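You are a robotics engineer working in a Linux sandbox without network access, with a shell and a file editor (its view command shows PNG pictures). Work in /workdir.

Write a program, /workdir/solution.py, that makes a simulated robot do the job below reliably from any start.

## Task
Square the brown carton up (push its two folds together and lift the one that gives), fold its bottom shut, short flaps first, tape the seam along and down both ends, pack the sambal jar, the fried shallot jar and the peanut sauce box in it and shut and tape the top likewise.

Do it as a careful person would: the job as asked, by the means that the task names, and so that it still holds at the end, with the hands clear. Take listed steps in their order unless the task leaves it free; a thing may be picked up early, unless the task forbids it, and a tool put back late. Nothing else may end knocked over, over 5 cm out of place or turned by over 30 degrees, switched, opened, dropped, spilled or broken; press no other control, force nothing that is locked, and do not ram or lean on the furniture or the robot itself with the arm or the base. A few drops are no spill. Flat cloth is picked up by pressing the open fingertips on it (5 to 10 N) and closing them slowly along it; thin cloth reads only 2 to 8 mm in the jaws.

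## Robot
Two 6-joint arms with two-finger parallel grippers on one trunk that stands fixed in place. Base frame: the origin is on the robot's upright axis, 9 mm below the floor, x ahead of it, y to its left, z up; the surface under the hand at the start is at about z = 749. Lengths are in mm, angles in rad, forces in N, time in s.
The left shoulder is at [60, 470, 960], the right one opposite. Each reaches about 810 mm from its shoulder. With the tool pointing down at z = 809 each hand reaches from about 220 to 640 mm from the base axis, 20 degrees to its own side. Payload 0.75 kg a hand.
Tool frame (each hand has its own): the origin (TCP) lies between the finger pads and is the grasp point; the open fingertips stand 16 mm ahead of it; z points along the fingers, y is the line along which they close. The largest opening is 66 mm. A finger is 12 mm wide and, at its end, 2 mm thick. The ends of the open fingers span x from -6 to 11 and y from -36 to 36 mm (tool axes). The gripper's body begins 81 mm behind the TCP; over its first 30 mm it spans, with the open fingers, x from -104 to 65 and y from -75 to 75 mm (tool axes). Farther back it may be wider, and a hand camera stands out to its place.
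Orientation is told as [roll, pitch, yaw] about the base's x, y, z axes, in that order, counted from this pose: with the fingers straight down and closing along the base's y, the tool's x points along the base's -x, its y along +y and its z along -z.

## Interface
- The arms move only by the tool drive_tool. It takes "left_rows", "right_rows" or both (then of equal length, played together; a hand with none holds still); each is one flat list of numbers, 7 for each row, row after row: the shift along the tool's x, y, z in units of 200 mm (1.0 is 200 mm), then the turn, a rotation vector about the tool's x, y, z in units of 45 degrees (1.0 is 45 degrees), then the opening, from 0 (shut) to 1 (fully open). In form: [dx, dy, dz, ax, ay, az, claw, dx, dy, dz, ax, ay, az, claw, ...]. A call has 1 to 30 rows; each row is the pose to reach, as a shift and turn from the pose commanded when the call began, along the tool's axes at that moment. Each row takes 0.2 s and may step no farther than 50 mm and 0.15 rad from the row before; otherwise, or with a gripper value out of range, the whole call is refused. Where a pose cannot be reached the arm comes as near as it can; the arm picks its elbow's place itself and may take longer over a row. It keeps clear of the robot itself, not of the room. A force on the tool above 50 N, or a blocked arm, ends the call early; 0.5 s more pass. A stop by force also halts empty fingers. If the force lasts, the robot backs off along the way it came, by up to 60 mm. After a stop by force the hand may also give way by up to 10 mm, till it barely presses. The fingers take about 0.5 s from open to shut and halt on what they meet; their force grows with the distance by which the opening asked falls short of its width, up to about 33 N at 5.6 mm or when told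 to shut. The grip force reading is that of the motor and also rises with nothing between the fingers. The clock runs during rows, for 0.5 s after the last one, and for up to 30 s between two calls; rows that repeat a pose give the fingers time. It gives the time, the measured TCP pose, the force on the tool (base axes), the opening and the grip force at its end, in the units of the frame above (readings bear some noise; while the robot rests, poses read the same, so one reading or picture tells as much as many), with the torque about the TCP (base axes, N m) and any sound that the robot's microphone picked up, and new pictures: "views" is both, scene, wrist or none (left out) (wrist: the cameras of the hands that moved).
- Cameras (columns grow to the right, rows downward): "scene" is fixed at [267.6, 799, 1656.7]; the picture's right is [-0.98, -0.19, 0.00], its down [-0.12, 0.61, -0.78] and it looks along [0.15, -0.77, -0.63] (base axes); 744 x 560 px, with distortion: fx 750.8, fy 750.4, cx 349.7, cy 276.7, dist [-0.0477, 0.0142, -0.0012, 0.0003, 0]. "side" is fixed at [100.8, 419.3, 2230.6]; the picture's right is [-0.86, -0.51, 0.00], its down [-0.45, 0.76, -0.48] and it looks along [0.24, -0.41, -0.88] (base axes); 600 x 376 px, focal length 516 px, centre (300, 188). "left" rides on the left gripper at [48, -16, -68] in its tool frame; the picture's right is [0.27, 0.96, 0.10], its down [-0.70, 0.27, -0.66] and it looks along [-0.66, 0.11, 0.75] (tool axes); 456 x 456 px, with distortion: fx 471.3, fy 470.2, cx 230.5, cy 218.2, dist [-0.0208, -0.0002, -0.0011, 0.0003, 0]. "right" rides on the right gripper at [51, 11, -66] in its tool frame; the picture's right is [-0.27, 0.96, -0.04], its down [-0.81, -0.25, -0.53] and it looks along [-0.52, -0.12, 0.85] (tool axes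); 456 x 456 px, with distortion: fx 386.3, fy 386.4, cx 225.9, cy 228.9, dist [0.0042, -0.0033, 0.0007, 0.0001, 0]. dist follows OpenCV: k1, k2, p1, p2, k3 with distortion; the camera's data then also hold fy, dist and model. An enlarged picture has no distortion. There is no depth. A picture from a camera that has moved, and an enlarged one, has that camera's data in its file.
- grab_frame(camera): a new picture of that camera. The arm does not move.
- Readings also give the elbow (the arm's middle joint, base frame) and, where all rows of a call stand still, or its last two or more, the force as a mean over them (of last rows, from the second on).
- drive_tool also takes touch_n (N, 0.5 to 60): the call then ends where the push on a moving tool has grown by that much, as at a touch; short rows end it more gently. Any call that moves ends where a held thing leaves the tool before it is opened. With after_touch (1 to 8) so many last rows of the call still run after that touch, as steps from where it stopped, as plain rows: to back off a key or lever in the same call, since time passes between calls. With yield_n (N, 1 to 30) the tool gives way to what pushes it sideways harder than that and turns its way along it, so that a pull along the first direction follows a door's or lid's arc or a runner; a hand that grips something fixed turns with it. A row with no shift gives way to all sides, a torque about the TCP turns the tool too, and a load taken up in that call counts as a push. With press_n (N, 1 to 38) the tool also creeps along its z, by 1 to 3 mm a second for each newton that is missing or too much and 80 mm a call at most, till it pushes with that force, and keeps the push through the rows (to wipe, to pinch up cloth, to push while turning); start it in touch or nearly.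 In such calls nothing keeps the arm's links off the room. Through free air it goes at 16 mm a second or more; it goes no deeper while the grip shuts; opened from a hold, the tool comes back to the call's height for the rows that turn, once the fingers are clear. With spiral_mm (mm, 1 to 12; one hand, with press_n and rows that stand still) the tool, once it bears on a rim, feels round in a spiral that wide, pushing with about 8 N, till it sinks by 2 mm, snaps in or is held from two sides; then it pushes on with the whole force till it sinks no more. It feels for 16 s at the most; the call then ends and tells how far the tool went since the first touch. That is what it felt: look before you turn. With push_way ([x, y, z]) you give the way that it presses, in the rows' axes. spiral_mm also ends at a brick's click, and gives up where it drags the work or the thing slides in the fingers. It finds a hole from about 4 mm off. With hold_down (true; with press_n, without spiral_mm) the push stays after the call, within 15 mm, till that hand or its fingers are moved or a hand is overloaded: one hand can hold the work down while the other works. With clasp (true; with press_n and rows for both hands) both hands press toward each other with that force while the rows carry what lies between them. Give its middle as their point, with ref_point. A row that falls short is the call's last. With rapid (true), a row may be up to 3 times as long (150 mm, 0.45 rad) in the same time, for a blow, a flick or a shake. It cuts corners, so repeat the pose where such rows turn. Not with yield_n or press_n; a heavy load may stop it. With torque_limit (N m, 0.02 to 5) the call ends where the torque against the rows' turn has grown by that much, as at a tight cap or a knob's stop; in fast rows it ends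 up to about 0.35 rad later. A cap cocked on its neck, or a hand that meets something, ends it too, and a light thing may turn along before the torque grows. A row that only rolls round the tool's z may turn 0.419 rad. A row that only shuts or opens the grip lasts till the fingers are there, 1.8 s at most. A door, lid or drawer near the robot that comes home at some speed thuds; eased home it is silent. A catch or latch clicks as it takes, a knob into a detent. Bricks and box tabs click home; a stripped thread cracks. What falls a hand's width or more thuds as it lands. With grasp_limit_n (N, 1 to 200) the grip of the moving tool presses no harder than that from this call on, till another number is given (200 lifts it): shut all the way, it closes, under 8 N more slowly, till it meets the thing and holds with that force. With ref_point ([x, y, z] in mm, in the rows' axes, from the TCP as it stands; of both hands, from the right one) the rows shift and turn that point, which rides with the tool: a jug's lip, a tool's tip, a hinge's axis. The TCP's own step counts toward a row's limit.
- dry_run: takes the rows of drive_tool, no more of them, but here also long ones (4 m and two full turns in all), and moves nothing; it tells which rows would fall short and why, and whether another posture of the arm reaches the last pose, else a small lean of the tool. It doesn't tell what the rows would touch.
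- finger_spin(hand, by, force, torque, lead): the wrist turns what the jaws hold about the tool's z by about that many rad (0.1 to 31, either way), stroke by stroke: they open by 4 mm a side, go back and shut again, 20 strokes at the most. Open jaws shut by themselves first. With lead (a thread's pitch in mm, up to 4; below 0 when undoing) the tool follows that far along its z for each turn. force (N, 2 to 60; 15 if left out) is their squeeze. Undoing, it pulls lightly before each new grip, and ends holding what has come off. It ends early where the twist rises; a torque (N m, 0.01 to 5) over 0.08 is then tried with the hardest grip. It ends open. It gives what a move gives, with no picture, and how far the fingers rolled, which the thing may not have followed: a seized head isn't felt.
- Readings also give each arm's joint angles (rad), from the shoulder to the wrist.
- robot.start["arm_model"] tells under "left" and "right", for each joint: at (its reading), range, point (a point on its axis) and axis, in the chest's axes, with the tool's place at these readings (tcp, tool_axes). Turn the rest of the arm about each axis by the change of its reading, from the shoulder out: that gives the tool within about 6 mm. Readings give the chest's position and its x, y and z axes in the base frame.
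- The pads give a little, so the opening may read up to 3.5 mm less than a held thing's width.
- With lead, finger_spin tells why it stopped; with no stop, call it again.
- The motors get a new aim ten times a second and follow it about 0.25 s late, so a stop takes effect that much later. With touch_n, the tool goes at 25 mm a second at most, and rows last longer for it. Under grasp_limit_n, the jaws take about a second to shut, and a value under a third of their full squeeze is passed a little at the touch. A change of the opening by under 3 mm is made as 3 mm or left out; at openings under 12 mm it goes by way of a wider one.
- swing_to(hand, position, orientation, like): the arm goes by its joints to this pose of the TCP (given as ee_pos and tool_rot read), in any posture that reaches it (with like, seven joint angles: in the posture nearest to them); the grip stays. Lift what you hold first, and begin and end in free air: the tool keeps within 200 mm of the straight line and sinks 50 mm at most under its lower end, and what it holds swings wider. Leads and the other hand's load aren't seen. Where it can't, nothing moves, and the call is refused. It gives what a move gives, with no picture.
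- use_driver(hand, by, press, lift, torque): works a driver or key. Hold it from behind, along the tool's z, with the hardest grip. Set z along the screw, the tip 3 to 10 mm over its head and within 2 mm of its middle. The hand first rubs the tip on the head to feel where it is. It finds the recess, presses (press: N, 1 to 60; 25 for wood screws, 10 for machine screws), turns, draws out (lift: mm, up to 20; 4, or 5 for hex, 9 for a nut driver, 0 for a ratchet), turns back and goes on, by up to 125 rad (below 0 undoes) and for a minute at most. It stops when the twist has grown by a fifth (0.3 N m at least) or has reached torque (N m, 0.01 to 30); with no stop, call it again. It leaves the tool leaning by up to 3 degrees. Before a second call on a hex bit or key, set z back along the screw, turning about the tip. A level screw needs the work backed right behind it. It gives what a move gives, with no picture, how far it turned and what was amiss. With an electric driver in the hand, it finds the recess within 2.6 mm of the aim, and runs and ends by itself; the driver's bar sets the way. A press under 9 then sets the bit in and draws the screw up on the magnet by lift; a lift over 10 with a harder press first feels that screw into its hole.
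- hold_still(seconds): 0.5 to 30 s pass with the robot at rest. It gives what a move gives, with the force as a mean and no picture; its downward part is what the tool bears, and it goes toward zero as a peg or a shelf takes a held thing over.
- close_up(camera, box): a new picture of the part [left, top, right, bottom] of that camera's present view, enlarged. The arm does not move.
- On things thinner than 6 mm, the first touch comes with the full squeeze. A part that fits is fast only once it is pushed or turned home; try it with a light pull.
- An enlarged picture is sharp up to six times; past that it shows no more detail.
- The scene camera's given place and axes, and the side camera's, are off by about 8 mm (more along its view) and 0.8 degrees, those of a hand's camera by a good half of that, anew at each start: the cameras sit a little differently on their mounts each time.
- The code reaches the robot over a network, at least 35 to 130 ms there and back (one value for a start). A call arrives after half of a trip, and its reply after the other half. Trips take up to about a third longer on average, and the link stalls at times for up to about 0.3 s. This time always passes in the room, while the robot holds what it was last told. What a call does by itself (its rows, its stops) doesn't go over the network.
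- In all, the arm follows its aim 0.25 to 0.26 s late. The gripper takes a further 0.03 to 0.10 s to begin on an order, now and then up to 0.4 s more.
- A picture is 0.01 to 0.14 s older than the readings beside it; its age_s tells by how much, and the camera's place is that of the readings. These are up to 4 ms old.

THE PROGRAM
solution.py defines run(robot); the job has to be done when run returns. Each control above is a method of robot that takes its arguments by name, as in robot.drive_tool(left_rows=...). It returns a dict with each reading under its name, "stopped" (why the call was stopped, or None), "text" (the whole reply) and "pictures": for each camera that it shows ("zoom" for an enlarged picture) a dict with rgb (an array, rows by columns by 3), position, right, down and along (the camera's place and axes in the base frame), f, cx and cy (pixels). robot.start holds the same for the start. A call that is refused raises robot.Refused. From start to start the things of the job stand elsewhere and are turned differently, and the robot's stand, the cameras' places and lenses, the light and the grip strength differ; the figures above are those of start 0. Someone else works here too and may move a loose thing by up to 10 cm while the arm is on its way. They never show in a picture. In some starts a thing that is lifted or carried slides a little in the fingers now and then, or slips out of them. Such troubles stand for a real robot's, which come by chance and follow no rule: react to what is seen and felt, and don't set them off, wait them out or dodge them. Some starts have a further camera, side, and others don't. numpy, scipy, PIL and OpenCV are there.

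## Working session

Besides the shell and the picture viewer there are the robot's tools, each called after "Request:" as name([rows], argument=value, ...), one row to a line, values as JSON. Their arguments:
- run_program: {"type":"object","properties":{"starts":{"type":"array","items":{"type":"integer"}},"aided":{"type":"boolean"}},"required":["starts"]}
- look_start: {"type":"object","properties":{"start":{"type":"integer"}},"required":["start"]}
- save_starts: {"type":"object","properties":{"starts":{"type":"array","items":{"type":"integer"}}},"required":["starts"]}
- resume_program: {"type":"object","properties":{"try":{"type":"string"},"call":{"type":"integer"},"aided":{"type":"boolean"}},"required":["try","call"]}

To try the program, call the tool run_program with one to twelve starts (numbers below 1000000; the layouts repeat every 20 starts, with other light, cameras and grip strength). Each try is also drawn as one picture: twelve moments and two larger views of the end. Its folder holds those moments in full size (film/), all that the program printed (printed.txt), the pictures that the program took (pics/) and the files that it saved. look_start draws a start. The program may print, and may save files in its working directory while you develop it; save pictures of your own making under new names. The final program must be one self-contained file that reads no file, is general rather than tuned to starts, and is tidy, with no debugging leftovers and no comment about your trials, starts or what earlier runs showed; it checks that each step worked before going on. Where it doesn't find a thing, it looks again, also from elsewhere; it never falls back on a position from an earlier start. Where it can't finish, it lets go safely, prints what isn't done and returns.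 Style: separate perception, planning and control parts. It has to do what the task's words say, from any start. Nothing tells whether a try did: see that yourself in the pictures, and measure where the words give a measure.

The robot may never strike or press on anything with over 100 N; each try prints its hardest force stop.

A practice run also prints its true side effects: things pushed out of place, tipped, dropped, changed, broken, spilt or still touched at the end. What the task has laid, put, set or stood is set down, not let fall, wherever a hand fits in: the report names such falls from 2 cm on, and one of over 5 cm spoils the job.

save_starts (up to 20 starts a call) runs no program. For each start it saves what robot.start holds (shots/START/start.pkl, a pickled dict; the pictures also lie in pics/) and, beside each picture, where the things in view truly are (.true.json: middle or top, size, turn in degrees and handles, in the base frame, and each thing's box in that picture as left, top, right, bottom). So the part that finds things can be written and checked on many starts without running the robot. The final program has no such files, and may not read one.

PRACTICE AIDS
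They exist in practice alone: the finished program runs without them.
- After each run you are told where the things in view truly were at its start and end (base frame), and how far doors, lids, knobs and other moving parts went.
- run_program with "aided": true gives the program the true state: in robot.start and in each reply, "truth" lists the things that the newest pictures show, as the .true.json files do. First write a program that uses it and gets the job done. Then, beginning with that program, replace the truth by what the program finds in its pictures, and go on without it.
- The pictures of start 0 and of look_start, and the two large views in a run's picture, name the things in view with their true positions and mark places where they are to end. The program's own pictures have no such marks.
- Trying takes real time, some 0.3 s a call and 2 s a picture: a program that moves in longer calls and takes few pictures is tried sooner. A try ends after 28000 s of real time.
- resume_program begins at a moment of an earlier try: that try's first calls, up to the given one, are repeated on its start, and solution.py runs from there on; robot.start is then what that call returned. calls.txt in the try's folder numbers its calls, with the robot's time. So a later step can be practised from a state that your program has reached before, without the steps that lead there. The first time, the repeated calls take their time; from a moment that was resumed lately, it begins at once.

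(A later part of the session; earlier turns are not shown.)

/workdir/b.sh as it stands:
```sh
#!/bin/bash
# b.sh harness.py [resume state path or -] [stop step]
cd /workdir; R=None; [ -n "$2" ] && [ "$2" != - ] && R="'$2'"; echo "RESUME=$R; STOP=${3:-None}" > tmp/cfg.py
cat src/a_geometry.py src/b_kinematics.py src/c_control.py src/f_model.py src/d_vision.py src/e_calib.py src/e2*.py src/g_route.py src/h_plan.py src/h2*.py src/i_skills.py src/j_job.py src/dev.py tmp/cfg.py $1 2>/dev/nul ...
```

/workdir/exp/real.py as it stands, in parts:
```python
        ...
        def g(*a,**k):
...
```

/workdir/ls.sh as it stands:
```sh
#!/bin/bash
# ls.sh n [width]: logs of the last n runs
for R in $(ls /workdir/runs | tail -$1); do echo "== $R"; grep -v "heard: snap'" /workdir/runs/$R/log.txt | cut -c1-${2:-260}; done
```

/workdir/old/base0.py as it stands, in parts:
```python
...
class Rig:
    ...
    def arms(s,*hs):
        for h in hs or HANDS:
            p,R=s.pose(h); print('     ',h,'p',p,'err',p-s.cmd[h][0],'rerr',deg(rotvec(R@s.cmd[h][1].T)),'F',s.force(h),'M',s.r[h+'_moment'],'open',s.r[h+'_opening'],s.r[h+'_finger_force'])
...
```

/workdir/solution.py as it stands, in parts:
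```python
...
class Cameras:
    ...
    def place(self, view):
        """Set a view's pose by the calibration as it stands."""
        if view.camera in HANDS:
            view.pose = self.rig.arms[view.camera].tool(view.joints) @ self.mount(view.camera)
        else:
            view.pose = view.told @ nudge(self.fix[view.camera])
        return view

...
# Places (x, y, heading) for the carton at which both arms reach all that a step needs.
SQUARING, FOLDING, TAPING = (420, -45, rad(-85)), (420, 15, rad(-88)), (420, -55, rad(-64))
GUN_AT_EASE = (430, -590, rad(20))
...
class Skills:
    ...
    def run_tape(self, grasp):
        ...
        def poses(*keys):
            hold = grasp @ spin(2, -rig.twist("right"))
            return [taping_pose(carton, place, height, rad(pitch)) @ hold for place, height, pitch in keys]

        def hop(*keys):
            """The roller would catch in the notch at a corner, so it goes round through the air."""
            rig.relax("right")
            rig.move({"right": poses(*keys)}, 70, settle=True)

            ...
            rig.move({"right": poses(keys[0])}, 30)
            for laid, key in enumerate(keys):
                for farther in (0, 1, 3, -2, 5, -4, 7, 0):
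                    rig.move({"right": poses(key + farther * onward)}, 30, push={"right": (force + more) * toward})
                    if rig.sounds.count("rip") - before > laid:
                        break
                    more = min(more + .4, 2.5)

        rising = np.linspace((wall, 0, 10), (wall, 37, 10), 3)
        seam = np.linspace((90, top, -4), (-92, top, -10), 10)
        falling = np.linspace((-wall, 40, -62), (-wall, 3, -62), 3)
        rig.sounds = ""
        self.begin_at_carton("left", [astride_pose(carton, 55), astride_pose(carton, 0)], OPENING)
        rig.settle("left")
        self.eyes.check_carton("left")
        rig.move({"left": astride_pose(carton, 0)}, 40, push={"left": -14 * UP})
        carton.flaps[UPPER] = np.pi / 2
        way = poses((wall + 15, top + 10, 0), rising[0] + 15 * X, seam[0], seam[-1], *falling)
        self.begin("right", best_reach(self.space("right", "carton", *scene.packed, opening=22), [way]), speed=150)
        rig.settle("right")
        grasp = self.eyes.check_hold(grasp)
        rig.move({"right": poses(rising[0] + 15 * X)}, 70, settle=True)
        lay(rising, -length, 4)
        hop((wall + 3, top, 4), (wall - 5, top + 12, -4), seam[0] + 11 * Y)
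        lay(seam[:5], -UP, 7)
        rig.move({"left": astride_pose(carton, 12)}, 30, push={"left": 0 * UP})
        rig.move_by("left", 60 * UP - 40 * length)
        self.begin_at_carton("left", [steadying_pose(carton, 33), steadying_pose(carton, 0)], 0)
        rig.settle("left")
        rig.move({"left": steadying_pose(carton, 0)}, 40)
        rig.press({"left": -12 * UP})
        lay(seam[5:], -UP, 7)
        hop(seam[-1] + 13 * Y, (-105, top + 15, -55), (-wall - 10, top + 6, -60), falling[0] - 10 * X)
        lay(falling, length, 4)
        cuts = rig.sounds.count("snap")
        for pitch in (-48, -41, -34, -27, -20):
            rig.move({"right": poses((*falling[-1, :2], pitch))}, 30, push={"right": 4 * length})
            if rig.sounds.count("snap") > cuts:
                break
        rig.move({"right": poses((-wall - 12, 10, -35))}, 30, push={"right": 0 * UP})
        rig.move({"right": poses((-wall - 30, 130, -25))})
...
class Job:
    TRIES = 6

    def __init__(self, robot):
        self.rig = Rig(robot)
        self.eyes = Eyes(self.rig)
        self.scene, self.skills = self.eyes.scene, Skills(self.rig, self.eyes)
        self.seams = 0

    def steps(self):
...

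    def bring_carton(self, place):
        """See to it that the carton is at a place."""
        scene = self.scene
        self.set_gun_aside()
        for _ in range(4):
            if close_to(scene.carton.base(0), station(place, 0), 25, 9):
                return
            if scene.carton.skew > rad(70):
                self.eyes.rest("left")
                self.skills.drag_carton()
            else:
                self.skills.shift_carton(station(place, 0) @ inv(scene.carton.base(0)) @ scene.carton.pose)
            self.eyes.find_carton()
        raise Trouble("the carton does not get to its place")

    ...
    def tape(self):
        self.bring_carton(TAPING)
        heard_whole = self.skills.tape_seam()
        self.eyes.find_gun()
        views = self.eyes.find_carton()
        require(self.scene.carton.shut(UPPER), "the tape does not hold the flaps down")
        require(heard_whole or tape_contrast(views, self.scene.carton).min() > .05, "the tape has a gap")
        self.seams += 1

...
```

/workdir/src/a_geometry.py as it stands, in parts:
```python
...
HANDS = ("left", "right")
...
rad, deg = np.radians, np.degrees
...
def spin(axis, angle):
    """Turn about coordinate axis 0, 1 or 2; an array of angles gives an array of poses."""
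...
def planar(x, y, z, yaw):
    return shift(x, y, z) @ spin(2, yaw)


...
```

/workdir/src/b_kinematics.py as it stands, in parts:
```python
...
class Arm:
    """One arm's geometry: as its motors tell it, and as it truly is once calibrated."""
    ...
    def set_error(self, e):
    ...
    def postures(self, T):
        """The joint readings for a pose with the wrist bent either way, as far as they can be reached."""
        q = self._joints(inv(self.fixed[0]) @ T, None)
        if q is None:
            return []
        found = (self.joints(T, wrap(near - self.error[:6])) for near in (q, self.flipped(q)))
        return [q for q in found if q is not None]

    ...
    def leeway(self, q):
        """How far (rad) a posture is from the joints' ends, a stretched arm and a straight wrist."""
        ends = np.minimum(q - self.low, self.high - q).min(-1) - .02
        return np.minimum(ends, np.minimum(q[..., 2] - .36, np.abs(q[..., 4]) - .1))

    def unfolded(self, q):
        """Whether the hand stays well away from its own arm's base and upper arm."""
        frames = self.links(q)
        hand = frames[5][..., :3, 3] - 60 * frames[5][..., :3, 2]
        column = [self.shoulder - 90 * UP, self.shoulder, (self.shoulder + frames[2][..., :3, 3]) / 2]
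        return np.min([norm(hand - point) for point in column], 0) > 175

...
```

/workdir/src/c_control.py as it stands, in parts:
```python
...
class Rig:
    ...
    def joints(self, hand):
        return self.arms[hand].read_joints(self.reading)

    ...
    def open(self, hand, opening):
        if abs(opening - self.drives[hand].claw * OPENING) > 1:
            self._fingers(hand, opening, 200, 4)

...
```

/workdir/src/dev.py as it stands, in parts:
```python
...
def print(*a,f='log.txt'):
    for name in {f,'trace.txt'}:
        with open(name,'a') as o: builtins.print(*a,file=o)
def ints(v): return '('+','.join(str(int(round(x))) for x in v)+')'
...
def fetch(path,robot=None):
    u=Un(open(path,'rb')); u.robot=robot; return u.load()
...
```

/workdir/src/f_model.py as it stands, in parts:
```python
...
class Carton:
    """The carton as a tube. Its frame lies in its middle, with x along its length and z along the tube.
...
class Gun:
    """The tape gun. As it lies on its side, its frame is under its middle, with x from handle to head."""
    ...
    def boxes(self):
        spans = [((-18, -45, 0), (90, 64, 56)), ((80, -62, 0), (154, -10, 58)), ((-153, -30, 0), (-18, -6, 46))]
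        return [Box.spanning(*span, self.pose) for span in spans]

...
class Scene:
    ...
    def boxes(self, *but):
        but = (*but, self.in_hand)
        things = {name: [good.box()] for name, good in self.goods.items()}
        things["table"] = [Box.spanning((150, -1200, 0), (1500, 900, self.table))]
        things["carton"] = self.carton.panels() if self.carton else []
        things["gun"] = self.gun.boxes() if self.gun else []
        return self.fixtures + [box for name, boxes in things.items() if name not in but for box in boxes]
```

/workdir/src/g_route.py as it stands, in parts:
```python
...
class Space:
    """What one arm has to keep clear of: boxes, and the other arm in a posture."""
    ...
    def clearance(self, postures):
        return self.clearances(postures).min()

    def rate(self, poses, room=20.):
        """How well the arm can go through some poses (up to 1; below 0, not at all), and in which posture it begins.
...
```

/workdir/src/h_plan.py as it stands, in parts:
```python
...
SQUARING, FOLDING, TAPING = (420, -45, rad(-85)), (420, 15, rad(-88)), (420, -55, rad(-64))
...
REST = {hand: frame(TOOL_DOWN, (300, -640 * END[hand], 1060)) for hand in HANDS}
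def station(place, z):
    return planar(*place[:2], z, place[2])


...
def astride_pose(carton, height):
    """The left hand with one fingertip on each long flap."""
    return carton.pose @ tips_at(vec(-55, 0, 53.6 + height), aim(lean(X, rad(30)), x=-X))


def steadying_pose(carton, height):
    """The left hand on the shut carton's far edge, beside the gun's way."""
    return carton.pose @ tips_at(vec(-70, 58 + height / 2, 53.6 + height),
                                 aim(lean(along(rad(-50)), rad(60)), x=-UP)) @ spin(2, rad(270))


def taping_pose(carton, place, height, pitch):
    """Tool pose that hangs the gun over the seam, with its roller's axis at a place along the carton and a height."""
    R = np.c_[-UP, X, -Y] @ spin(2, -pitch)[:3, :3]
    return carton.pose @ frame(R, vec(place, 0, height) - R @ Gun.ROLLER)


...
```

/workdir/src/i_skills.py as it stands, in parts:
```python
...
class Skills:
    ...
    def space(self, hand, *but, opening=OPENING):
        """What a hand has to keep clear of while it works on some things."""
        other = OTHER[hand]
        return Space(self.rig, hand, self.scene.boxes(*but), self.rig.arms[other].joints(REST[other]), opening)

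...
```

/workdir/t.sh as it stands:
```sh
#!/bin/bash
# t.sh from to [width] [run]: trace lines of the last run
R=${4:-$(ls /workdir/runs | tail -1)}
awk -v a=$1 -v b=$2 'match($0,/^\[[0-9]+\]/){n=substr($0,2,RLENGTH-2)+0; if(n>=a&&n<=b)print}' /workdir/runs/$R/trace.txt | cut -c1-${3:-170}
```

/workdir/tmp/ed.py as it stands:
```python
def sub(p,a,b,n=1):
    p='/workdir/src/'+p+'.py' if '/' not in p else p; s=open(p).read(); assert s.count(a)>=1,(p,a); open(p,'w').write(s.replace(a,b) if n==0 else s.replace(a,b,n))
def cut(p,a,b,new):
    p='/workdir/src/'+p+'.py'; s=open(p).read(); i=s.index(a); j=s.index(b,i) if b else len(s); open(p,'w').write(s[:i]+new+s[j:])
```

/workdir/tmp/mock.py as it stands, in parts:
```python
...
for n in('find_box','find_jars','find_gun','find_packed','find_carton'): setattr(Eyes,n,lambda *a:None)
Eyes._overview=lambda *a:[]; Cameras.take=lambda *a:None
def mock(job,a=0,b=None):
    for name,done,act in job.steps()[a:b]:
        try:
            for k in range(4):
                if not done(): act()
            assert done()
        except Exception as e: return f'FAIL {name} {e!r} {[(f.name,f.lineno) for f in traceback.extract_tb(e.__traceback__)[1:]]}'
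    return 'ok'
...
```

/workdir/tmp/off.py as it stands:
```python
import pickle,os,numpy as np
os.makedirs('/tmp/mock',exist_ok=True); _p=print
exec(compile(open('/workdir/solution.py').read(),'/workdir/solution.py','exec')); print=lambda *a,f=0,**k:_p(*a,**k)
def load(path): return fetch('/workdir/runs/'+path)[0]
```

Request:
resume_program(try="056_start9", call=283, aided=true)

```text
start 9: the program ran to its end; ended at 1030 s after 260 calls; force stops 0; side effects: none; picture: runs/057_start9/film.png
truly, at the start (base frame, mm): sambal jar middle [460.0, -77.0, 779.0], turned -101.0 degrees; brown carton inside top [418.0, -255.0, 814.0], turned -107.0 degrees; fried shallot jar middle [497.0, 16.0, 779.0], turned -116.0 degrees; peanut sauce box middle [620.0, -63.0, 759.0], turned -11.0 degrees; brown carton back bottom flap middle [337.0, -377.0, 751.0], turned to 0.0 degrees (shut 90.0, open 0.0); brown carton left bottom flap middle [391.0, -215.0, 748.0], turned to 0.0 degrees (shut 90.0, open 0.0); brown carton right bottom flap middle [332.0, -407.0, 744.0], turned to -0.0 degrees (shut 90.0, open 0.0); brown carton back wall middle [417.0, -401.0, 751.0], turned to 178.0 degrees (shut 90.0, open 0.0); brown carton front bottom flap middle [378.0, -243.0, 742.0], turned to 0.0 degrees (shut 90.0, open 0.0); brown carton right wall middle [408.0, -430.0, 744.0], turned to 2.0 degrees (shut 90.0, open 0.0); brown carton left wall middle [467.0, -238.0, 748.0], turned to 2.0 degrees (shut 90.0, open 0.0); brown carton back top flap middle [498.0, -426.0, 751.0], turned to 0.0 degrees (shut 90.0, open 0.0); brown carton right top flap middle [485.0, -453.0, 744.0], turned to -0.0 degrees (shut 90.0, open 0.0); brown carton front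 top flap middle [538.0, -292.0, 742.0], turned to 0.0 degrees (shut 90.0, open 0.0); brown carton left top flap middle [543.0, -262.0, 748.0], turned to 0.0 degrees (shut 90.0, open 0.0)
truly, at the end (base frame, mm): brown carton middle [362.0, -95.0, 859.0], turned -65.0 degrees; sambal jar middle [566.0, 261.0, 779.0], turned -10.0 degrees; brown carton inside top [427.0, -64.0, 901.0], turned -65.0 degrees; fried shallot jar middle [521.0, 229.0, 779.0], turned -97.0 degrees; peanut sauce box middle [440.0, 280.0, 759.0], turned -180.0 degrees; red tape gun middle [455.0, -698.0, 769.0], turned 58.0 degrees; brown carton left bottom flap middle [399.0, -5.0, 905.0], turned to 86.9 degrees (shut 90.0, open 0.0); brown carton left wall middle [384.0, 28.0, 859.0], turned to 89.9 degrees (shut 90.0, open 0.0); brown carton back bottom flap middle [467.0, -46.0, 929.0], turned to 51.7 degrees (shut 90.0, open 0.0); brown carton front bottom flap middle [387.0, -83.0, 929.0], turned to 51.7 degrees (shut 90.0, open 0.0); brown carton back wall middle [492.0, -34.0, 859.0], turned to 90.1 degrees (shut 90.0, open 0.0)
truly, parts that move: brown carton back bottom flap turns from 90 (shut) to 0 (open) degrees: 0 at the start, 0 to 90.3 on the way, 51.7 at the end; brown carton left bottom flap turns from 90 (shut) to 0 (open) degrees: 0 at the start, 0 to 98.8 on the way, 86.9 at the end; brown carton right bottom flap turns from 90 (shut) to 0 (open) degrees: -0 at the start, -0 to 98.8 on the way, 86.9 at the end; brown carton back wall turns from 90 (shut) to 0 (open) degrees: 178 at the start, 45 to 178 on the way, 90.1 at the end; brown carton front bottom flap turns from 90 (shut) to 0 (open) degrees: 0 at the start, 0 to 90.3 on the way, 51.7 at the end; brown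 carton right wall turns from 90 (shut) to 0 (open) degrees: 2 at the start, 2 to 135 on the way, 89.9 at the end; brown carton left wall turns from 90 (shut) to 0 (open) degrees: 2 at the start, 2 to 135 on the way, 89.9 at the end; brown carton back top flap turns from 90 (shut) to 0 (open) degrees: 0 at the start, -4.7 to 1.6 on the way, 1.4 at the end
```

```bash
cd /workdir && ./ls.sh 1 200; ./t.sh 318 420 250 | sed -E 's/ t[0-9]+ s0//; s/run_ta/r/; s/C\([0-9,-]+\) y-?[0-9]+ //; s/f\(90,90,90,90\)//' | grep '|r' | cut -c1-150 | head -70
```

```text
== 057_start9
  @335 [('tape_seam', 2409), ('run_tape', 2461), ('begin', 2109)] C(419,-56,859) y-65 t0 s0 f(87,52,87,52)
Trying to tape its bottom: the right hand cannot reach its work
  @376 [('tape_seam', 2409), ('run_tape', 2461), ('begin', 2109)] C(421,-59,859) y-64 t0 s0 f(87,52,87,52)
Trying to tape its bottom: the right hand cannot reach its work
  @413 [('tape_seam', 2409), ('run_tape', 2461), ('begin', 2109)] C(422,-60,859) y-64 t0 s0 f(87,52,87,52)
Trying to tape its bottom: the right hand cannot reach its work
  @450 [('tape_seam', 2409), ('run_tape', 2461), ('begin', 2109)] C(424,-61,859) y-64 t0 s0 f(87,52,87,52)
Trying to tape its bottom: the right hand cannot reach its work
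  @487 [('tape_seam', 2409), ('run_tape', 2461), ('begin', 2109)] C(426,-63,859) y-65 t0 s0 f(87,52,87,52)
Trying to tape its bottom: the right hand cannot reach its work
  @524 [('tape_seam', 2409), ('run_tape', 2461), ('begin', 2109)] C(427,-64,859) y-65 t0 s0 f(87,52,87,52)
Trying to tape its bottom: the right hand cannot reach its work
283-541 tape its bottom FAILED Trouble('6 tries to tape its bottom failed') [('require', 28)] C(427,-64,859) y-65 t0 s0 f(87,52,87,52)
[318] grip_g:2382 f(87,51,87,51) |r e(0,1,0) p(0,0,0) o44 
[319] grip_g:2383 f(87,51,87,51) |r e(0,1,0) p(0,0,0) o22 
[320] tape_s:2405 f(87,51,87,51) |r e(32,-56,-179) p(0,0,0) o22 tw-0 F23 rigid(508,-91,-19) true(519,-100,-31) tw(0,6) 
[321] tape_s:2405 f(87,51,87,51) |r e(-1,-1,-1) p(0,0,0) o22 tw-0 F23 rigid(423,-160,-9) true(439,-166,-6) tw(0,5) 
[327] tape_s:2411 f(90,88,90,89) |l e(2,0,2) p(0,0,0) o65 |r e(-1,-1,-1) p(0,0,0) o22 tw-0 F23 rigid(421,-162,-9) true(438,-169,-5) tw(0,6) 
[329] tape_s:2414 f(87,52,87,52) |r e(1,0,-1) p(0,0,0) o22 tw-0 F23 rigid(423,-156,52) true(438,-163,54) tw(0,5) 
[330] tape_s:2418 f(87,52,87,52) |r e(0,-1,-1) p(0,0,0) o22 tw-0 F23 rigid(422,-158,-9) true(438,-165,-7) tw(0,5) 
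[331] tape_s:2419 f(87,52,87,52) |r e(-49,118,50) p(0,0,0) o22 tw-0 F23 rigid(509,-87,-22) true(520,-96,-33) tw(0,5) 
[332] tape_s:2419 f(87,52,87,52) |r e(3,3,1) p(0,0,0) o22 tw0 F23 rigid(573,-98,-90) true(574,-106,-92) tw(0,1) 
[333] leave_:2389 f(87,52,87,52) |r e(3,3,0) p(0,0,0) o22 
[334] leave_:2389 f(87,52,87,52) |r e(2,3,0) p(0,0,0) o44 
[335] leave_:2391 f(87,52,87,52) |r e(1,0,1) p(0,0,0) o44 
[336] back_o:2121 f(87,52,87,52) |l e(2,2,-1) p(0,0,0) o66 |r e(1,0,1) p(0,0,0) o44 
[339] f(87,52,87,52) |r e(0,-1,-1) p(0,0,0) o44 
[340] f(87,52,87,52) |r e(0,0,-1) p(0,0,0) o66 
[349] f(87,52,87,52) |r e(1,0,-1) p(0,0,0) o66 
[353] grip_g:2377 f(87,52,87,52) |r e(1,0,0) p(0,0,0) o44 
[354] grip_g:2377 f(87,52,87,52) |r e(0,2,0) p(0,0,0) o44 
[355] grip_g:2378 f(87,52,87,52) |r e(0,0,-2) p(0,0,0) o44 
[356] grip_g:2378 f(87,52,87,52) |r e(-1,-1,1) p(0,0,0) o44 
[357] grip_g:2378 f(87,52,87,52) |r e(2,-2,0) p(0,0,0) o44 
[358] grip_g:2378 f(87,52,87,52) |r e(0,1,1) p(0,0,0) o44 
[360] grip_g:2382 f(87,52,87,52) |r e(-1,1,-1) p(0,0,0) o44 
[361] grip_g:2383 f(87,52,87,52) |r e(-1,2,-1) p(0,0,0) o22 
[362] tape_s:2405 f(87,52,87,52) |r e(32,-56,-178) p(0,0,0) o22 tw-0 F23 rigid(507,-86,-19) true(517,-94,-29) tw(0,5) 
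[363] tape_s:2405 f(87,52,87,52) |r e(0,-1,0) p(0,0,0) o22 tw-0 F22 rigid(422,-157,-8) true(437,-164,-6) tw(0,5) 
[368] tape_s:2411 f(90,88,90,88) |l e(-1,0,2) p(0,0,0) o65 |r e(0,-1,0) p(0,0,0) o22 tw-0 F23 rigid(419,-159,-8) true(434,-166,-6) tw(0,5) 
[370] tape_s:2414 f(87,52,87,52) |r e(0,0,-1) p(0,0,0) o22 tw-0 F23 rigid(418,-159,52) true(433,-165,55) tw(0,5) 
[371] tape_s:2418 f(87,52,87,52) |r e(0,-1,-1) p(0,0,0) o22 tw-0 F24 rigid(419,-160,-9) true(433,-166,-7) tw(0,5) 
[372] tape_s:2419 f(87,52,87,52) |r e(-49,115,55) p(0,0,0) o22 tw-0 F23 rigid(508,-88,-15) true(525,-93,-36) tw(1,9) 
[373] tape_s:2419 f(87,52,87,52) |r e(1,2,0) p(0,0,0) o22 tw-0 F23 rigid(567,-100,-89) true(566,-105,-90) tw(0,0) 
[374] leave_:2389 f(87,52,87,52) |r e(1,2,0) p(0,0,0) o22 
[375] leave_:2389 f(87,52,87,52) |r e(0,3,0) p(0,0,0) o44 
[376] leave_:2391 f(87,52,87,52) |r e(2,1,1) p(0,0,0) o44 
[377] back_o:2121 f(87,52,87,52) |l e(-1,-1,0) p(0,0,0) o66 |r e(2,1,1) p(0,0,0) o44 
[380] f(87,52,87,52) |r e(0,-2,1) p(0,0,0) o44 
[381] f(87,52,87,52) |r e(0,-1,1) p(0,0,0) o66 
[390] f(87,52,87,52) |r e(2,0,0) p(0,0,0) o66 
[394] grip_g:2377 f(87,52,87,52) |r e(2,0,1) p(0,0,0) o44 
[395] grip_g:2377 f(87,52,87,52) |r e(0,0,0) p(0,0,0) o44 
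[397] grip_g:2382 f(87,52,87,52) |r e(-1,1,-1) p(0,0,0) o44 
[398] grip_g:2383 f(87,52,87,52) |r e(0,0,-1) p(0,0,0) o22 
[399] tape_s:2405 f(87,52,87,52) |r e(32,-56,-178) p(0,0,0) o22 tw-0 F23 rigid(501,-88,-19) true(512,-96,-30) tw(0,6) 
[400] tape_s:2405 f(87,52,87,52) |r e(0,-1,-1) p(0,0,0) o22 tw-0 F23 rigid(418,-158,-9) true(449,-166,-8) tw(1,10) 
[405] tape_s:2411 f(90,89,90,89) |l e(-1,0,2) p(0,0,0) o65 |r e(0,-1,-1) p(0,0,0) o22 tw-0 F23 rigid(417,-158,-9) true(448,-165,-8) tw(1,10) 
[407] tape_s:2414 f(87,52,87,52) |r e(1,-1,0) p(0,0,0) o22 tw-0 F23 rigid(416,-158,52) true(448,-165,52) tw(1,10) 
[408] tape_s:2418 f(87,52,87,52) |r e(1,0,-1) p(0,0,0) o22 tw-0 F23 rigid(415,-159,-9) true(447,-165,-8) tw(1,10) 
[409] tape_s:2419 f(87,52,87,52) |r e(-50,111,56) p(0,0,0) o22 tw-0 F23 rigid(508,-88,-12) true(530,-95,-36) tw(0,11) 
[410] tape_s:2419 f(87,52,87,52) |r e(2,3,0) p(0,0,0) o22 tw0 F23 rigid(560,-96,-90) true(560,-102,-91) tw(0,1) 
[411] leave_:2389 f(87,52,87,52) |r e(2,3,1) p(0,0,0) o22 
[412] leave_:2389 f(87,52,87,52) |r e(1,3,1) p(0,0,0) o44 
[413] leave_:2391 f(87,52,87,52) |r e(1,0,1) p(0,0,0) o44 
[414] back_o:2121 f(87,52,87,52) |l e(-1,0,0) p(0,0,0) o66 |r e(2,0,1) p(0,0,0) o44 
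[417] f(87,52,87,52) |r e(0,-1,1) p(0,0,0) o44 
[418] f(87,52,87,52) |r e(0,0,1) p(0,0,0) o66 
```

```bash
cd /workdir && cat > tmp/a1.py <<'EOF'
exec(open('/workdir/tmp/off.py').read())
job=load('057_start9/fail.pkl'); S=job.scene; rig=job.rig; arm=rig.arms['right']
wall, top = Carton.OUTER[[0, 2]] + Gun.ROLLER_RADIUS
for z in (119,50):
  K=Carton(station(TAPING,S.table+z))
  for k in [(wall+15,top+10,0),(wall+15,0,10),(wall+15,0,-4),(wall,0,40),(90,top,-4),(-92,top,-10),(-wall-10,top+6,-60),(-wall,40,-62),(-wall,10,-60),(-wall,3,-62),(-wall,3,-55)]:
    T=taping_pose(K,k[0],k[1],rad(k[2]))@Gun.GRASP
    sp=Space(rig,'right',S.boxes('carton','gun'),rig.arms['left'].joints(REST['left']),22)
    print(ints(k),'wrist',ints(T[:3,3]-200*T[:3,2]),[(ints(deg(q)),round(float(arm.leeway(q)),2),bool(arm.unfolded(q)),round(sp.clearance(q))) for q in arm.postures(T)])
EOF
python3 tmp/a1.py
```

```text
(131,72,0) wrist (303,-292,1110) [('(36,-3,123,-162,34,-17)', 0.21, True, 66), ('(36,-3,123,18,-30,164)', 0.18, True, 66)]
(131,0,10) wrist (317,-320,1030) [('(31,7,130,5,-46,-174)', 0.0, True, 66)]
(131,0,-4) wrist (298,-281,1039) [('(39,6,128,-164,48,-16)', 0.18, True, 66), ('(39,6,128,16,-44,164)', 0.17, True, 66)]
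(116,0,40) wrist (344,-376,975) [('(19,16,132,170,60,45)', 0.07, True, 66), ('(19,16,132,-10,-56,-135)', 0.68, True, 66)]
(90,62,-4) wrist (280,-245,1101) [('(46,0,121,-147,39,-33)', 0.47, True, 66), ('(46,0,121,33,-35,148)', 0.46, True, 66)]
(-92,62,-10) wrist (192,-64,1102) [('(72,19,95,-113,52,-68)', 0.81, True, 66), ('(72,19,95,67,-49,112)', 0.75, True, 66)]
(-126,68,-60) wrist (116,92,1043) [('(84,52,49,-98,61,-137)', 0.3, True, 66), ('(84,52,49,82,-57,43)', 0.3, True, 66)]
(-116,40,-62) wrist (118,86,1010) [('(84,52,54,-101,61,-133)', 0.29, True, 66), ('(84,52,54,79,-57,48)', 0.29, True, 66)]
(-116,10,-60) wrist (120,83,985) [('(84,54,57,-104,62,-126)', 0.27, True, 66), ('(84,54,57,76,-58,54)', 0.27, True, 66)]
(-116,3,-62) wrist (118,86,973) [('(84,56,55,-104,62,-128)', 0.23, True, 66), ('(84,56,55,76,-58,53)', 0.23, True, 66)]
(-116,3,-55) wrist (125,73,990) [('(83,51,61,-105,62,-119)', 0.31, True, 66), ('(83,51,61,75,-58,61)', 0.31, True, 66)]
(131,72,0) wrist (303,-292,1041) [('(36,6,129,-167,48,-10)', 0.12, True, 66), ('(36,6,129,13,-44,170)', 0.06, True, 66)]
(131,0,10) wrist (317,-320,961) [('(31,19,132,4,-59,-172)', 0.03, True, 66)]
(131,0,-4) wrist (298,-281,970) [('(39,18,131,-167,61,-11)', 0.13, True, 66), ('(39,18,131,13,-57,169)', 0.09, True, 66)]
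(116,0,40) wrist (344,-376,906) [('(19,30,131,171,73,43)', 0.05, True, 66), ('(19,30,131,-9,-69,-137)', 0.61, True, 66)]
(90,62,-4) wrist (280,-245,1032) [('(46,9,126,-155,51,-22)', 0.34, True, 66), ('(46,9,126,25,-47,158)', 0.28, True, 66)]
(-92,62,-10) wrist (192,-64,1033) [('(72,25,99,-120,57,-56)', 0.76, True, 66), ('(72,25,99,60,-53,124)', 0.76, True, 66)]
(-126,68,-60) wrist (116,92,974) [('(84,57,53,-103,62,-127)', 0.21, True, 66), ('(84,57,53,77,-58,53)', 0.21, True, 66)]
(-116,40,-62) wrist (118,86,941) [('(84,59,55,-106,63,-124)', 0.18, True, 38), ('(84,59,55,74,-59,56)', 0.18, True, 38)]
(-116,10,-60) wrist (120,83,916) [('(84,61,56,-107,63,-119)', 0.14, True, 21), ('(84,61,56,73,-60,62)', 0.14, True, 21)]
(-116,3,-62) wrist (118,86,904) [('(84,63,54,-107,64,-121)', 0.1, True, 12), ('(84,63,54,73,-60,60)', 0.1, True, 12)]
(-116,3,-55) wrist (125,73,921) [('(83,58,61,-109,63,-111)', 0.18, True, 27), ('(83,58,61,71,-60,69)', 0.18, True, 27)]
```

```bash
cd /workdir && cat > tmp/a1.py <<'EOF'
exec(open('/workdir/tmp/off.py').read())
import glob
job=load('057_start9/fail.pkl'); S=job.scene; rig=job.rig; arm=rig.arms['right']
wall, top = Carton.OUTER[[0, 2]] + Gun.ROLLER_RADIUS
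for r in sorted(glob.glob('/workdir/runs/05[4-6]*/')):
    f=sorted(glob.glob(r+'fail.pkl')+glob.glob(r+'state[1-9]*.pkl'))
    if f:
        try: j=fetch(f[0])[0]; print(r[-12:],[ints(deg(j.rig.arms[h].error[:6])) for h in HANDS],round(j.scene.table))
        except Exception as e: pass
rng=np.random.default_rng(0); N=30
E=rng.normal(size=(N,2,24))*Arm.ERROR_SCALE; D=rng.normal(size=(N,4))*[5,5,5,rad(1.5)]
for st in [(420,-55,-64),(420,-70,-65),(420,-85,-67),(430,-85,-68),(410,-70,-64),(435,-100,-72)]:
  out=[]
  for e,d in zip(E,D):
    rig.arms['left'].set_error(e[0]); arm.set_error(e[1]); S.table=741+d[2]; S.fixtures=[]; S.goods={}; row=[]
    for z in (119,50):
      K=Carton(planar(st[0]+d[0],st[1]+d[1],S.table+z,rad(st[2])+d[3]))
      way=[taping_pose(K,k[0],k[1],rad(k[2]))@Gun.GRASP@spin(2,rad(t)) for *k,t in [(wall+15,top+10,-8,0),(wall+15,0,-8,0),(wall,0,-8,-12),(90,top,-4,0),(-92,top,-10,0),(-wall-10,top+6,-57,0),(-wall-10,0,-57,0)]]
      sp=job.skills.space('right','carton','gun',opening=22); sl=job.skills.space('left','carton','gun')
      row.append([sp.rate(way[:3])[0],sp.rate(way[3:])[0],sl.rate([astride_pose(K,55),astride_pose(K,0)])[0],sl.rate([steadying_pose(K,70),steadying_pose(K,0)])[0]])
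    out.append(np.min(row,0))
  out=np.clip(out,-1,1); print(st,(out<=0).sum(0),np.round(np.percentile(out,20,axis=0),2).tolist())
EOF
python3 tmp/a1.py
```

```text
/055_start9/ ['(0,0,0,-1,-1,-3)', '(0,0,0,1,-2,0)'] 739
/056_start1/ ['(0,0,1,-1,-1,1)', '(0,0,-1,-1,1,3)'] 731
056_start14/ ['(-1,1,0,5,1,-7)', '(1,0,0,-4,0,1)'] 743
/056_start2/ ['(0,0,0,0,1,-2)', '(0,0,0,1,-2,2)'] 737
/056_start5/ ['(1,0,0,-2,2,1)', '(0,0,0,1,0,2)'] 732
/056_start8/ ['(1,0,0,-3,-2,1)', '(2,0,0,-6,0,-1)'] 748
/056_start9/ ['(0,-1,0,-1,-1,-3)', '(0,0,0,1,-2,0)'] 739
(420, -55, -64) [0 0 0 0] [0.5, 0.32, 1.0, 0.88]
(420, -70, -65) [0 0 0 0] [0.46, 0.43, 1.0, 0.73]
(420, -85, -67) [ 0  0  0 11] [0.54, 0.49, 1.0, -1.0]
(430, -85, -68) [ 0  0  0 25] [0.58, 0.4, 1.0, -1.0]
(410, -70, -64) [0 0 0 0] [0.43, 0.44, 1.0, 0.89]
(435, -100, -72) [ 0  0  0 30] [0.83, 0.3, 1.0, -1.0]
```

```bash
cd /workdir && cat > tmp/e1.py <<'EOF'
exec(open('/workdir/tmp/ed.py').read())
sub('i_skills','''(wall, 0, 10), (wall, 37, 10), 3)''','''(wall, 0, -8), (wall, 37, -8), 3)''')
sub('i_skills','''(-wall, 40, -62), (-wall, 3, -62), 3)''','''(-wall, 40, -57), (-wall, 3, -57), 3)''')
sub('i_skills','''poses((wall + 15, top + 10, 0),''','''poses((wall + 15, top + 10, -8),''')
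sub('i_skills','''hop((wall + 3, top, 4),''','''hop((wall + 3, top, -8),''')
sub('i_skills','''(-wall - 10, top + 6, -60)''','''(-wall - 10, top + 6, -57)''')
sub('h_plan','(420, -55, rad(-64))','(412, -60, rad(-64))')
sub('j_job','''    def bring_carton(self, place):
        """See to it that the carton is at a place."""''','''    def bring_carton(self, place, distance=25, degrees=9):
        """See to it that the carton is near a place."""''')
sub('j_job','station(place, 0), 25, 9)','station(place, 0), distance, degrees)')
sub('j_job','self.bring_carton(TAPING)','self.bring_carton(TAPING, 14, 4)')
sub('/workdir/tmp/mock.py',"Eyes._overview=","Eyes.check_hold=lambda s,*a:Gun.GRASP\nEyes._overview=")
EOF
python3 tmp/e1.py && ./b.sh exp/real.py 056_start9/state283.pkl 6 && sed -i 's/TRIES = 6/TRIES = 1/' solution.py && python3 tmp/mock.py 056_start9/state283.pkl
```

```text
056_start9/state283.pkl ok 8
```

Request:
resume_program(try="056_start9", call=283, aided=true)

```text
start 9: the program ran to its end; ended at 818 s after 170 calls; force stops 0; side effects: none; picture: runs/058_start9/film.png
truly, at the start (base frame, mm): sambal jar middle [460.0, -77.0, 779.0], turned -101.0 degrees; brown carton inside top [418.0, -255.0, 814.0], turned -107.0 degrees; fried shallot jar middle [497.0, 16.0, 779.0], turned -116.0 degrees; peanut sauce box middle [620.0, -63.0, 759.0], turned -11.0 degrees; brown carton back bottom flap middle [337.0, -377.0, 751.0], turned to 0.0 degrees (shut 90.0, open 0.0); brown carton left bottom flap middle [391.0, -215.0, 748.0], turned to 0.0 degrees (shut 90.0, open 0.0); brown carton right bottom flap middle [332.0, -407.0, 744.0], turned to -0.0 degrees (shut 90.0, open 0.0); brown carton back wall middle [417.0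, -401.0, 751.0], turned to 178.0 degrees (shut 90.0, open 0.0); brown carton front bottom flap middle [378.0, -243.0, 742.0], turned to 0.0 degrees (shut 90.0, open 0.0); brown carton right wall middle [408.0, -430.0, 744.0], turned to 2.0 degrees (shut 90.0, open 0.0); brown carton left wall middle [467.0, -238.0, 748.0], turned to 2.0 degrees (shut 90.0, open 0.0); brown carton back top flap middle [498.0, -426.0, 751.0], turned to 0.0 degrees (shut 90.0, open 0.0); brown carton right top flap middle [485.0, -453.0, 744.0], turned to -0.0 degrees (shut 90.0, open 0.0); brown carton front top flap middle [538.0, -292.0, 742.0], turned to 0.0 degrees (shut 90.0, open 0.0); brown carton left top flap middle [543.0, -262.0, 748.0], turned to 0.0 degrees (shut 90.0, open 0.0)
truly, at the end (base frame, mm): brown carton middle [342.0, -93.0, 859.0], turned -64.0 degrees; sambal jar middle [566.0, 261.0, 779.0], turned -10.0 degrees; brown carton inside top [407.0, -62.0, 901.0], turned -64.0 degrees; fried shallot jar middle [521.0, 229.0, 779.0], turned -97.0 degrees; peanut sauce box middle [440.0, 280.0, 759.0], turned -180.0 degrees; red tape gun middle [451.0, -698.0, 769.0], turned 55.0 degrees; brown carton left bottom flap middle [378.0, -2.0, 903.0], turned to 89.9 degrees (shut 90.0, open 0.0); brown carton left wall middle [362.0, 30.0, 859.0], turned to 89.8 degrees (shut 90.0, open 0.0); brown carton back bottom flap middle [440.0, -46.0, 907.0], turned to 90.2 degrees (shut 90.0, open 0.0); brown carton back wall middle [472.0, -30.0, 859.0], turned to 90.2 degrees (shut 90.0, open 0.0)
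truly, parts that move: brown carton back bottom flap turns from 90 (shut) to 0 (open) degrees: 0 at the start, 0 to 90.3 on the way, 90.2 at the end; brown carton left bottom flap turns from 90 (shut) to 0 (open) degrees: 0 at the start, 0 to 90 on the way, 89.9 at the end; brown carton right bottom flap turns from 90 (shut) to 0 (open) degrees: -0 at the start, -0 to 90 on the way, 89.9 at the end; brown carton back wall turns from 90 (shut) to 0 (open) degrees: 178 at the start, 90.1 to 178 on the way, 90.2 at the end; brown carton front bottom flap turns from 90 (shut) to 0 (open) degrees: 0 at the start, 0 to 90.4 on the way, 90.2 at the end; brown carton right wall turns from 90 (shut) to 0 (open) degrees: 2 at the start, 2 to 89.9 on the way, 89.8 at the end; brown carton left wall turns from 90 (shut) to 0 (open) degrees: 2 at the start, 2 to 89.9 on the way, 89.8 at the end; brown carton back top flap turns from 90 (shut) to 0 (open) degrees: 0 at the start, 0 to 1 on the way, 0.4 at the end
```

```bash
cd /workdir && cat > g.sh <<'EOF'
#!/bin/bash
# g.sh from to [run]: gun trace
./t.sh $1 $2 250 $3 | grep 'run_ta.*|r' | sed -E 's/ t[0-9]+ s0//; s/run_ta:2//; s/C\([0-9,-]+\) y-?[0-9]+ //; s/f\(90,90,90,90\)//; s/ F[0-9]+//; s/\|r //; s/rigid/R/; s/true/T/' | cut -c1-130
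EOF
chmod +x g.sh; ./ls.sh 1 200; ./g.sh 318 420
```

```text
== 058_start9
  @435 [('require', 28)] C(407,-61,859) y-64 t0 s0 f(90,90,90,90)
Trying to tape its bottom: the tape has a gap
283-451 tape its bottom FAILED Trouble('1 tries to tape its bottom failed') [('require', 28)] C(407,-61,859) y-64 t0 s0 f(90,90,90,90)
[321] 461  e(1,-1,-3) p(0,0,0) o22 tw0 R(132,5,69) T(133,15,68) tw(0,5) 
[322] 462  e(0,0,-1) p(0,0,0) o22 tw0 R(132,6,70) T(133,18,70) tw(0,5) 
[326] 464  e(-1,1,-2) p(0,0,0) o22 tw0 R(130,4,-3) T(132,17,-4) tw(1,6) 
[327] 464  e(0,-2,1) p(0,0,0) o22 tw0 R(133,6,0) T(135,17,-1) tw(1,5) 
[328] 464  e(1,-1,0) p(0,0,0) o22 tw0 R(132,6,-1) T(134,18,-2) tw(0,5) 
[329] 465  e(1,-1,-1) p(0,0,0) o22 tw0 R(117,5,-2) T(118,15,-3) tw(0,5) 
[330] 465  e(-2,3,-1) p(-2,4,0) o22 tw0 R(111,5,-1) T(115,16,-3) tw(1,5) 
[331] 465  e(-2,4,-3) p(-2,4,0) o22 tw1 R(109,4,-2) T(115,16,-3) tw(2,5) 
[332] 465  e(-5,6,-2) p(-2,4,0) o22 tw1 R(107,3,1) T(114,15,0) tw(3,5) 
[333] 465  e(-5,8,0) p(-2,5,0) o22 tw2 R(104,4,-3) T(114,15,-5) tw(3,5) 
[334] 465  e(-6,9,-2) p(-2,5,0) o22 tw2 R(103,3,2) T(114,12,0) tw(3,5) 
[335] 465  e(-7,10,0) p(-3,5,0) o22 tw2 R(102,3,-5) T(116,13,-6) tw(4,5) 
[336] 465  e(-9,11,-3) p(-3,6,0) o22 tw2 R(102,1,4) T(115,10,3) tw(4,5) 
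[337] 465  e(-9,13,-1) p(-3,6,0) o22 tw2 R(101,2,-2) T(116,11,-4) tw(5,4) 
[338] 465  e(-10,12,-3) p(-3,6,0) o23 tw4 R(99,0,15) T(115,8,13) tw(5,4) 
[339] 465  e(-12,15,-2) p(-3,6,0) o23 tw4 R(99,1,17) T(115,9,16) tw(5,4) 
[340] 465  e(-12,15,-3) p(-3,6,0) o23 tw4 R(99,0,18) T(115,9,17) tw(5,4) 
[341] 465  e(-13,17,-1) p(-3,6,0) o23 tw4 R(99,1,15) T(116,9,14) tw(5,4) rip
[342] 465  e(-12,17,-3) p(-3,6,0) o23 tw4 R(99,0,20) T(115,7,19) tw(5,4) 
[343] 465  e(-12,17,-2) p(-3,6,0) o23 tw4 R(99,1,12) T(116,10,11) tw(5,4) 
[344] 465  e(-12,16,-3) p(-3,6,0) o23 tw4 R(99,0,22) T(114,8,21) tw(5,4) rip
[345] 465  e(-13,16,-4) p(-3,6,0) o23 tw4 R(99,0,32) T(115,7,31) tw(5,4) 
[346] 465  e(-12,17,-5) p(-3,6,0) o23 tw4 R(99,0,33) T(115,7,31) tw(5,4) 
[347] 465  e(-13,16,-3) p(-3,6,0) o23 tw4 R(99,0,36) T(116,8,35) tw(5,4) 
[348] 465  e(-12,17,-2) p(-3,6,0) o23 tw4 R(99,0,33) T(115,7,31) tw(5,4) 
[349] 465  e(-13,17,-5) p(-3,6,0) o23 tw4 R(98,-1,37) T(115,7,35) tw(5,4) 
[350] 465  e(-13,18,-2) p(-3,6,0) o23 tw4 R(98,1,30) T(115,9,29) tw(5,4) 
[351] 465  e(-13,17,-5) p(-3,6,0) o23 tw4 R(98,-1,39) T(114,7,38) tw(5,4) rip
[352] 466  e(-3,4,-2) p(0,0,0) o22 tw0 R(121,3,41) T(122,10,39) tw(0,4) 
[353] 466  e(1,-1,-3) p(0,0,0) o22 tw0 R(92,5,69) T(94,11,66) tw(1,4) 
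[354] 466  e(0,-1,0) p(0,0,0) o22 tw0 R(92,5,72) T(92,13,70) tw(0,4) 
[355] 467  e(0,-1,5) p(0,0,0) o22 tw0 R(91,7,66) T(93,14,63) tw(1,4) 
[356] 467  e(0,0,5) p(0,0,-7) o22 tw-0 R(91,8,66) T(92,15,63) tw(0,4) 
[357] 467  e(1,-1,5) p(0,0,-7) o22 tw-0 R(91,8,66) T(92,15,63) tw(0,4) 
[358] 467  e(2,-2,4) p(0,0,-8) o22 tw-0 R(91,8,66) T(92,15,63) tw(0,4) 
[359] 467  e(-1,1,5) p(0,0,-8) o22 tw-0 R(92,5,66) T(91,14,63) tw(0,5) rip
[360] 467  e(4,-3,4) p(0,0,-8) o22 tw-0 R(76,9,66) T(76,14,63) tw(0,3) 
[361] 467  e(3,-3,4) p(0,0,-9) o22 tw-0 R(74,8,66) T(74,13,63) tw(0,3) 
[362] 467  e(4,-3,4) p(0,0,-9) o22 tw-0 R(74,9,66) T(73,14,63) tw(0,3) 
[363] 467  e(-1,-1,5) p(0,0,-9) o22 tw-0 R(74,5,66) T(74,11,63) tw(0,3) rip
[364] 467  e(4,-3,4) p(0,0,-9) o22 tw-0 R(56,9,65) T(54,11,63) tw(-1,2) rip
[365] 467  e(5,-3,4) p(0,0,-9) o22 tw-0 R(36,9,65) T(37,12,63) tw(0,3) rip
[366] 467  e(5,-3,4) p(0,0,-9) o22 tw0 R(16,10,66) T(16,12,63) tw(0,2) rip
[373] 474  e(4,-3,4) p(0,0,-9) o22 tw0 R(-4,9,66) T(-4,13,62) tw(0,3) rip
[374] 474  e(3,-1,4) p(0,0,-7) o22 tw0 R(-5,10,65) T(-4,12,63) tw(1,2) 
[375] 474  e(4,-3,4) p(0,0,-7) o22 tw0 R(-26,9,66) T(-26,13,63) tw(0,2) rip
[376] 474  e(4,-3,4) p(0,0,-7) o22 tw0 R(-46,9,65) T(-45,11,63) tw(0,2) rip
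[377] 474  e(5,-3,4) p(0,0,-7) o22 tw0 R(-65,10,65) T(-65,13,62) tw(0,2) rip
[378] 474  e(5,-2,4) p(0,0,-7) o22 tw0 R(-86,10,65) T(-85,12,63) tw(0,2) rip
[379] 475  e(2,-1,4) p(0,0,0) o22 tw0 R(-88,8,65) T(-89,11,63) tw(0,2) 
[380] 475  e(-1,-1,-4) p(0,0,0) o22 tw0 R(-124,3,36) T(-121,7,36) tw(0,2) 
[381] 475  e(0,0,-2) p(0,0,0) o22 tw0 R(-125,4,37) T(-122,7,37) tw(0,2) 
[382] 475  e(-1,0,4) p(0,0,0) o22 tw0 R(-125,6,43) T(-123,9,43) tw(0,2) 
[383] 475  e(0,1,-5) p(0,0,0) o22 tw0 R(-125,5,35) T(-123,8,34) tw(0,2) 
[384] 475  e(0,0,1) p(0,0,0) o22 tw0 R(-124,6,40) T(-123,6,39) tw(0,1) 
[385] 476  e(-2,2,3) p(0,0,0) o22 tw0 R(-118,5,41) T(-116,8,40) tw(0,2) 
[386] 476  e(12,-6,2) p(2,-4,0) o23 tw-6 R(-104,11,42) T(-116,14,25) tw(-7,2) 
[387] 476  e(24,-13,4) p(2,-4,0) o23 tw-6 R(-102,16,33) T(-117,18,16) tw(-7,1) 
[388] 476  e(25,-13,-1) p(2,-4,0) o23 tw-6 R(-102,17,26) T(-117,18,9) tw(-7,1) 
[389] 476  e(25,-12,-1) p(2,-5,0) o23 tw-6 R(-102,17,32) T(-117,20,14) tw(-7,2) 
[390] 476  e(26,-13,-1) p(2,-5,0) o23 tw-6 R(-101,17,25) T(-117,19,7) tw(-7,2) 
[391] 476  e(26,-13,-1) p(3,-5,0) o23 tw-6 R(-101,17,33) T(-117,20,15) tw(-8,2) 
[392] 476  e(26,-13,-1) p(3,-6,0) o24 tw-7 R(-100,17,23) T(-116,20,5) tw(-8,2) 
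[393] 476  e(29,-14,-2) p(3,-6,0) o24 tw-7 R(-100,18,28) T(-117,21,10) tw(-8,2) 
[394] 476  e(30,-15,-1) p(3,-6,0) o24 tw-8 R(-98,18,10) T(-117,21,-10) tw(-9,2) 
[395] 476  e(32,-16,-3) p(3,-6,0) o24 tw-8 R(-98,19,6) T(-117,23,-14) tw(-9,2) 
[396] 476  e(31,-16,-3) p(3,-6,0) o24 tw-8 R(-98,19,4) T(-116,23,-15) tw(-8,2) 
[397] 476  e(33,-17,-1) p(3,-6,0) o24 tw-8 R(-98,20,10) T(-117,22,-10) tw(-9,1) 
[398] 476  e(33,-17,-3) p(3,-6,0) o24 tw-8 R(-98,20,1) T(-118,25,-19) tw(-9,2) 
[399] 476  e(33,-17,-2) p(3,-6,0) o24 tw-8 R(-98,20,11) T(-116,25,-9) tw(-8,2) 
[400] 476  e(33,-16,-2) p(3,-6,0) o24 tw-8 R(-98,21,1) T(-117,23,-19) tw(-9,2) 
[401] 476  e(33,-17,-1) p(3,-6,0) o24 tw-8 R(-98,20,8) T(-118,23,-12) tw(-9,2) 
[402] 476  e(30,-15,-2) p(3,-6,0) o24 tw-8 R(-99,20,-10) T(-119,22,-31) tw(-9,1) 
[403] 476  e(30,-15,-1) p(3,-6,0) o24 tw-8 R(-99,20,-10) T(-119,22,-31) tw(-9,1) 
[404] 476  e(29,-15,-1) p(3,-6,0) o24 tw-8 R(-100,19,-12) T(-119,21,-32) tw(-9,1) 
[405] 476  e(31,-16,-1) p(3,-6,0) o24 tw-8 R(-98,19,-8) T(-117,22,-28) tw(-9,2) 
[406] 476  e(28,-14,-2) p(3,-6,0) o24 tw-8 R(-101,17,-15) T(-121,20,-36) tw(-9,2) 
[407] 476  e(31,-16,-2) p(3,-6,0) o24 tw-8 R(-98,18,-7) T(-117,22,-27) tw(-9,2) 
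[408] 476  e(30,-14,2) p(3,-6,0) o24 tw-8 R(-101,20,-14) T(-120,22,-34) tw(-9,1) 
[409] 476  e(30,-16,-2) p(3,-6,0) o24 tw-8 R(-100,18,-11) T(-119,21,-31) tw(-9,2) 
[410] 479  e(23,-12,-3) p(2,-4,0) o24 tw-8 R(-108,15,-11) T(-131,20,-27) tw(-9,2) 
[411] 479  e(20,-11,-1) p(2,-4,0) o24 tw-8 R(-113,15,-6) T(-139,19,-21) tw(-9,2) 
[412] 479  e(15,-9,1) p(2,-4,0) o24 tw-8 R(-118,13,-3) T(-142,17,-14) tw(-8,2) 
[413] 479  e(13,-7,3) p(2,-4,0) o24 tw-8 R(-121,13,1) T(-150,18,-6) tw(-9,2) 
[414] 479  e(10,-7,6) p(2,-4,0) o24 tw-8 R(-124,13,7) T(-151,15,3) tw(-8,2) 
[415] 482  e(1,-1,-4) p(0,0,0) o24 tw8 R(-149,4,-3) T(-176,4,-14) tw(-9,1) snap
[416] 483  e(-1,1,-4) p(0,0,0) o24 tw8 R(-121,4,134) T(-146,3,122) tw(-9,1) 
```

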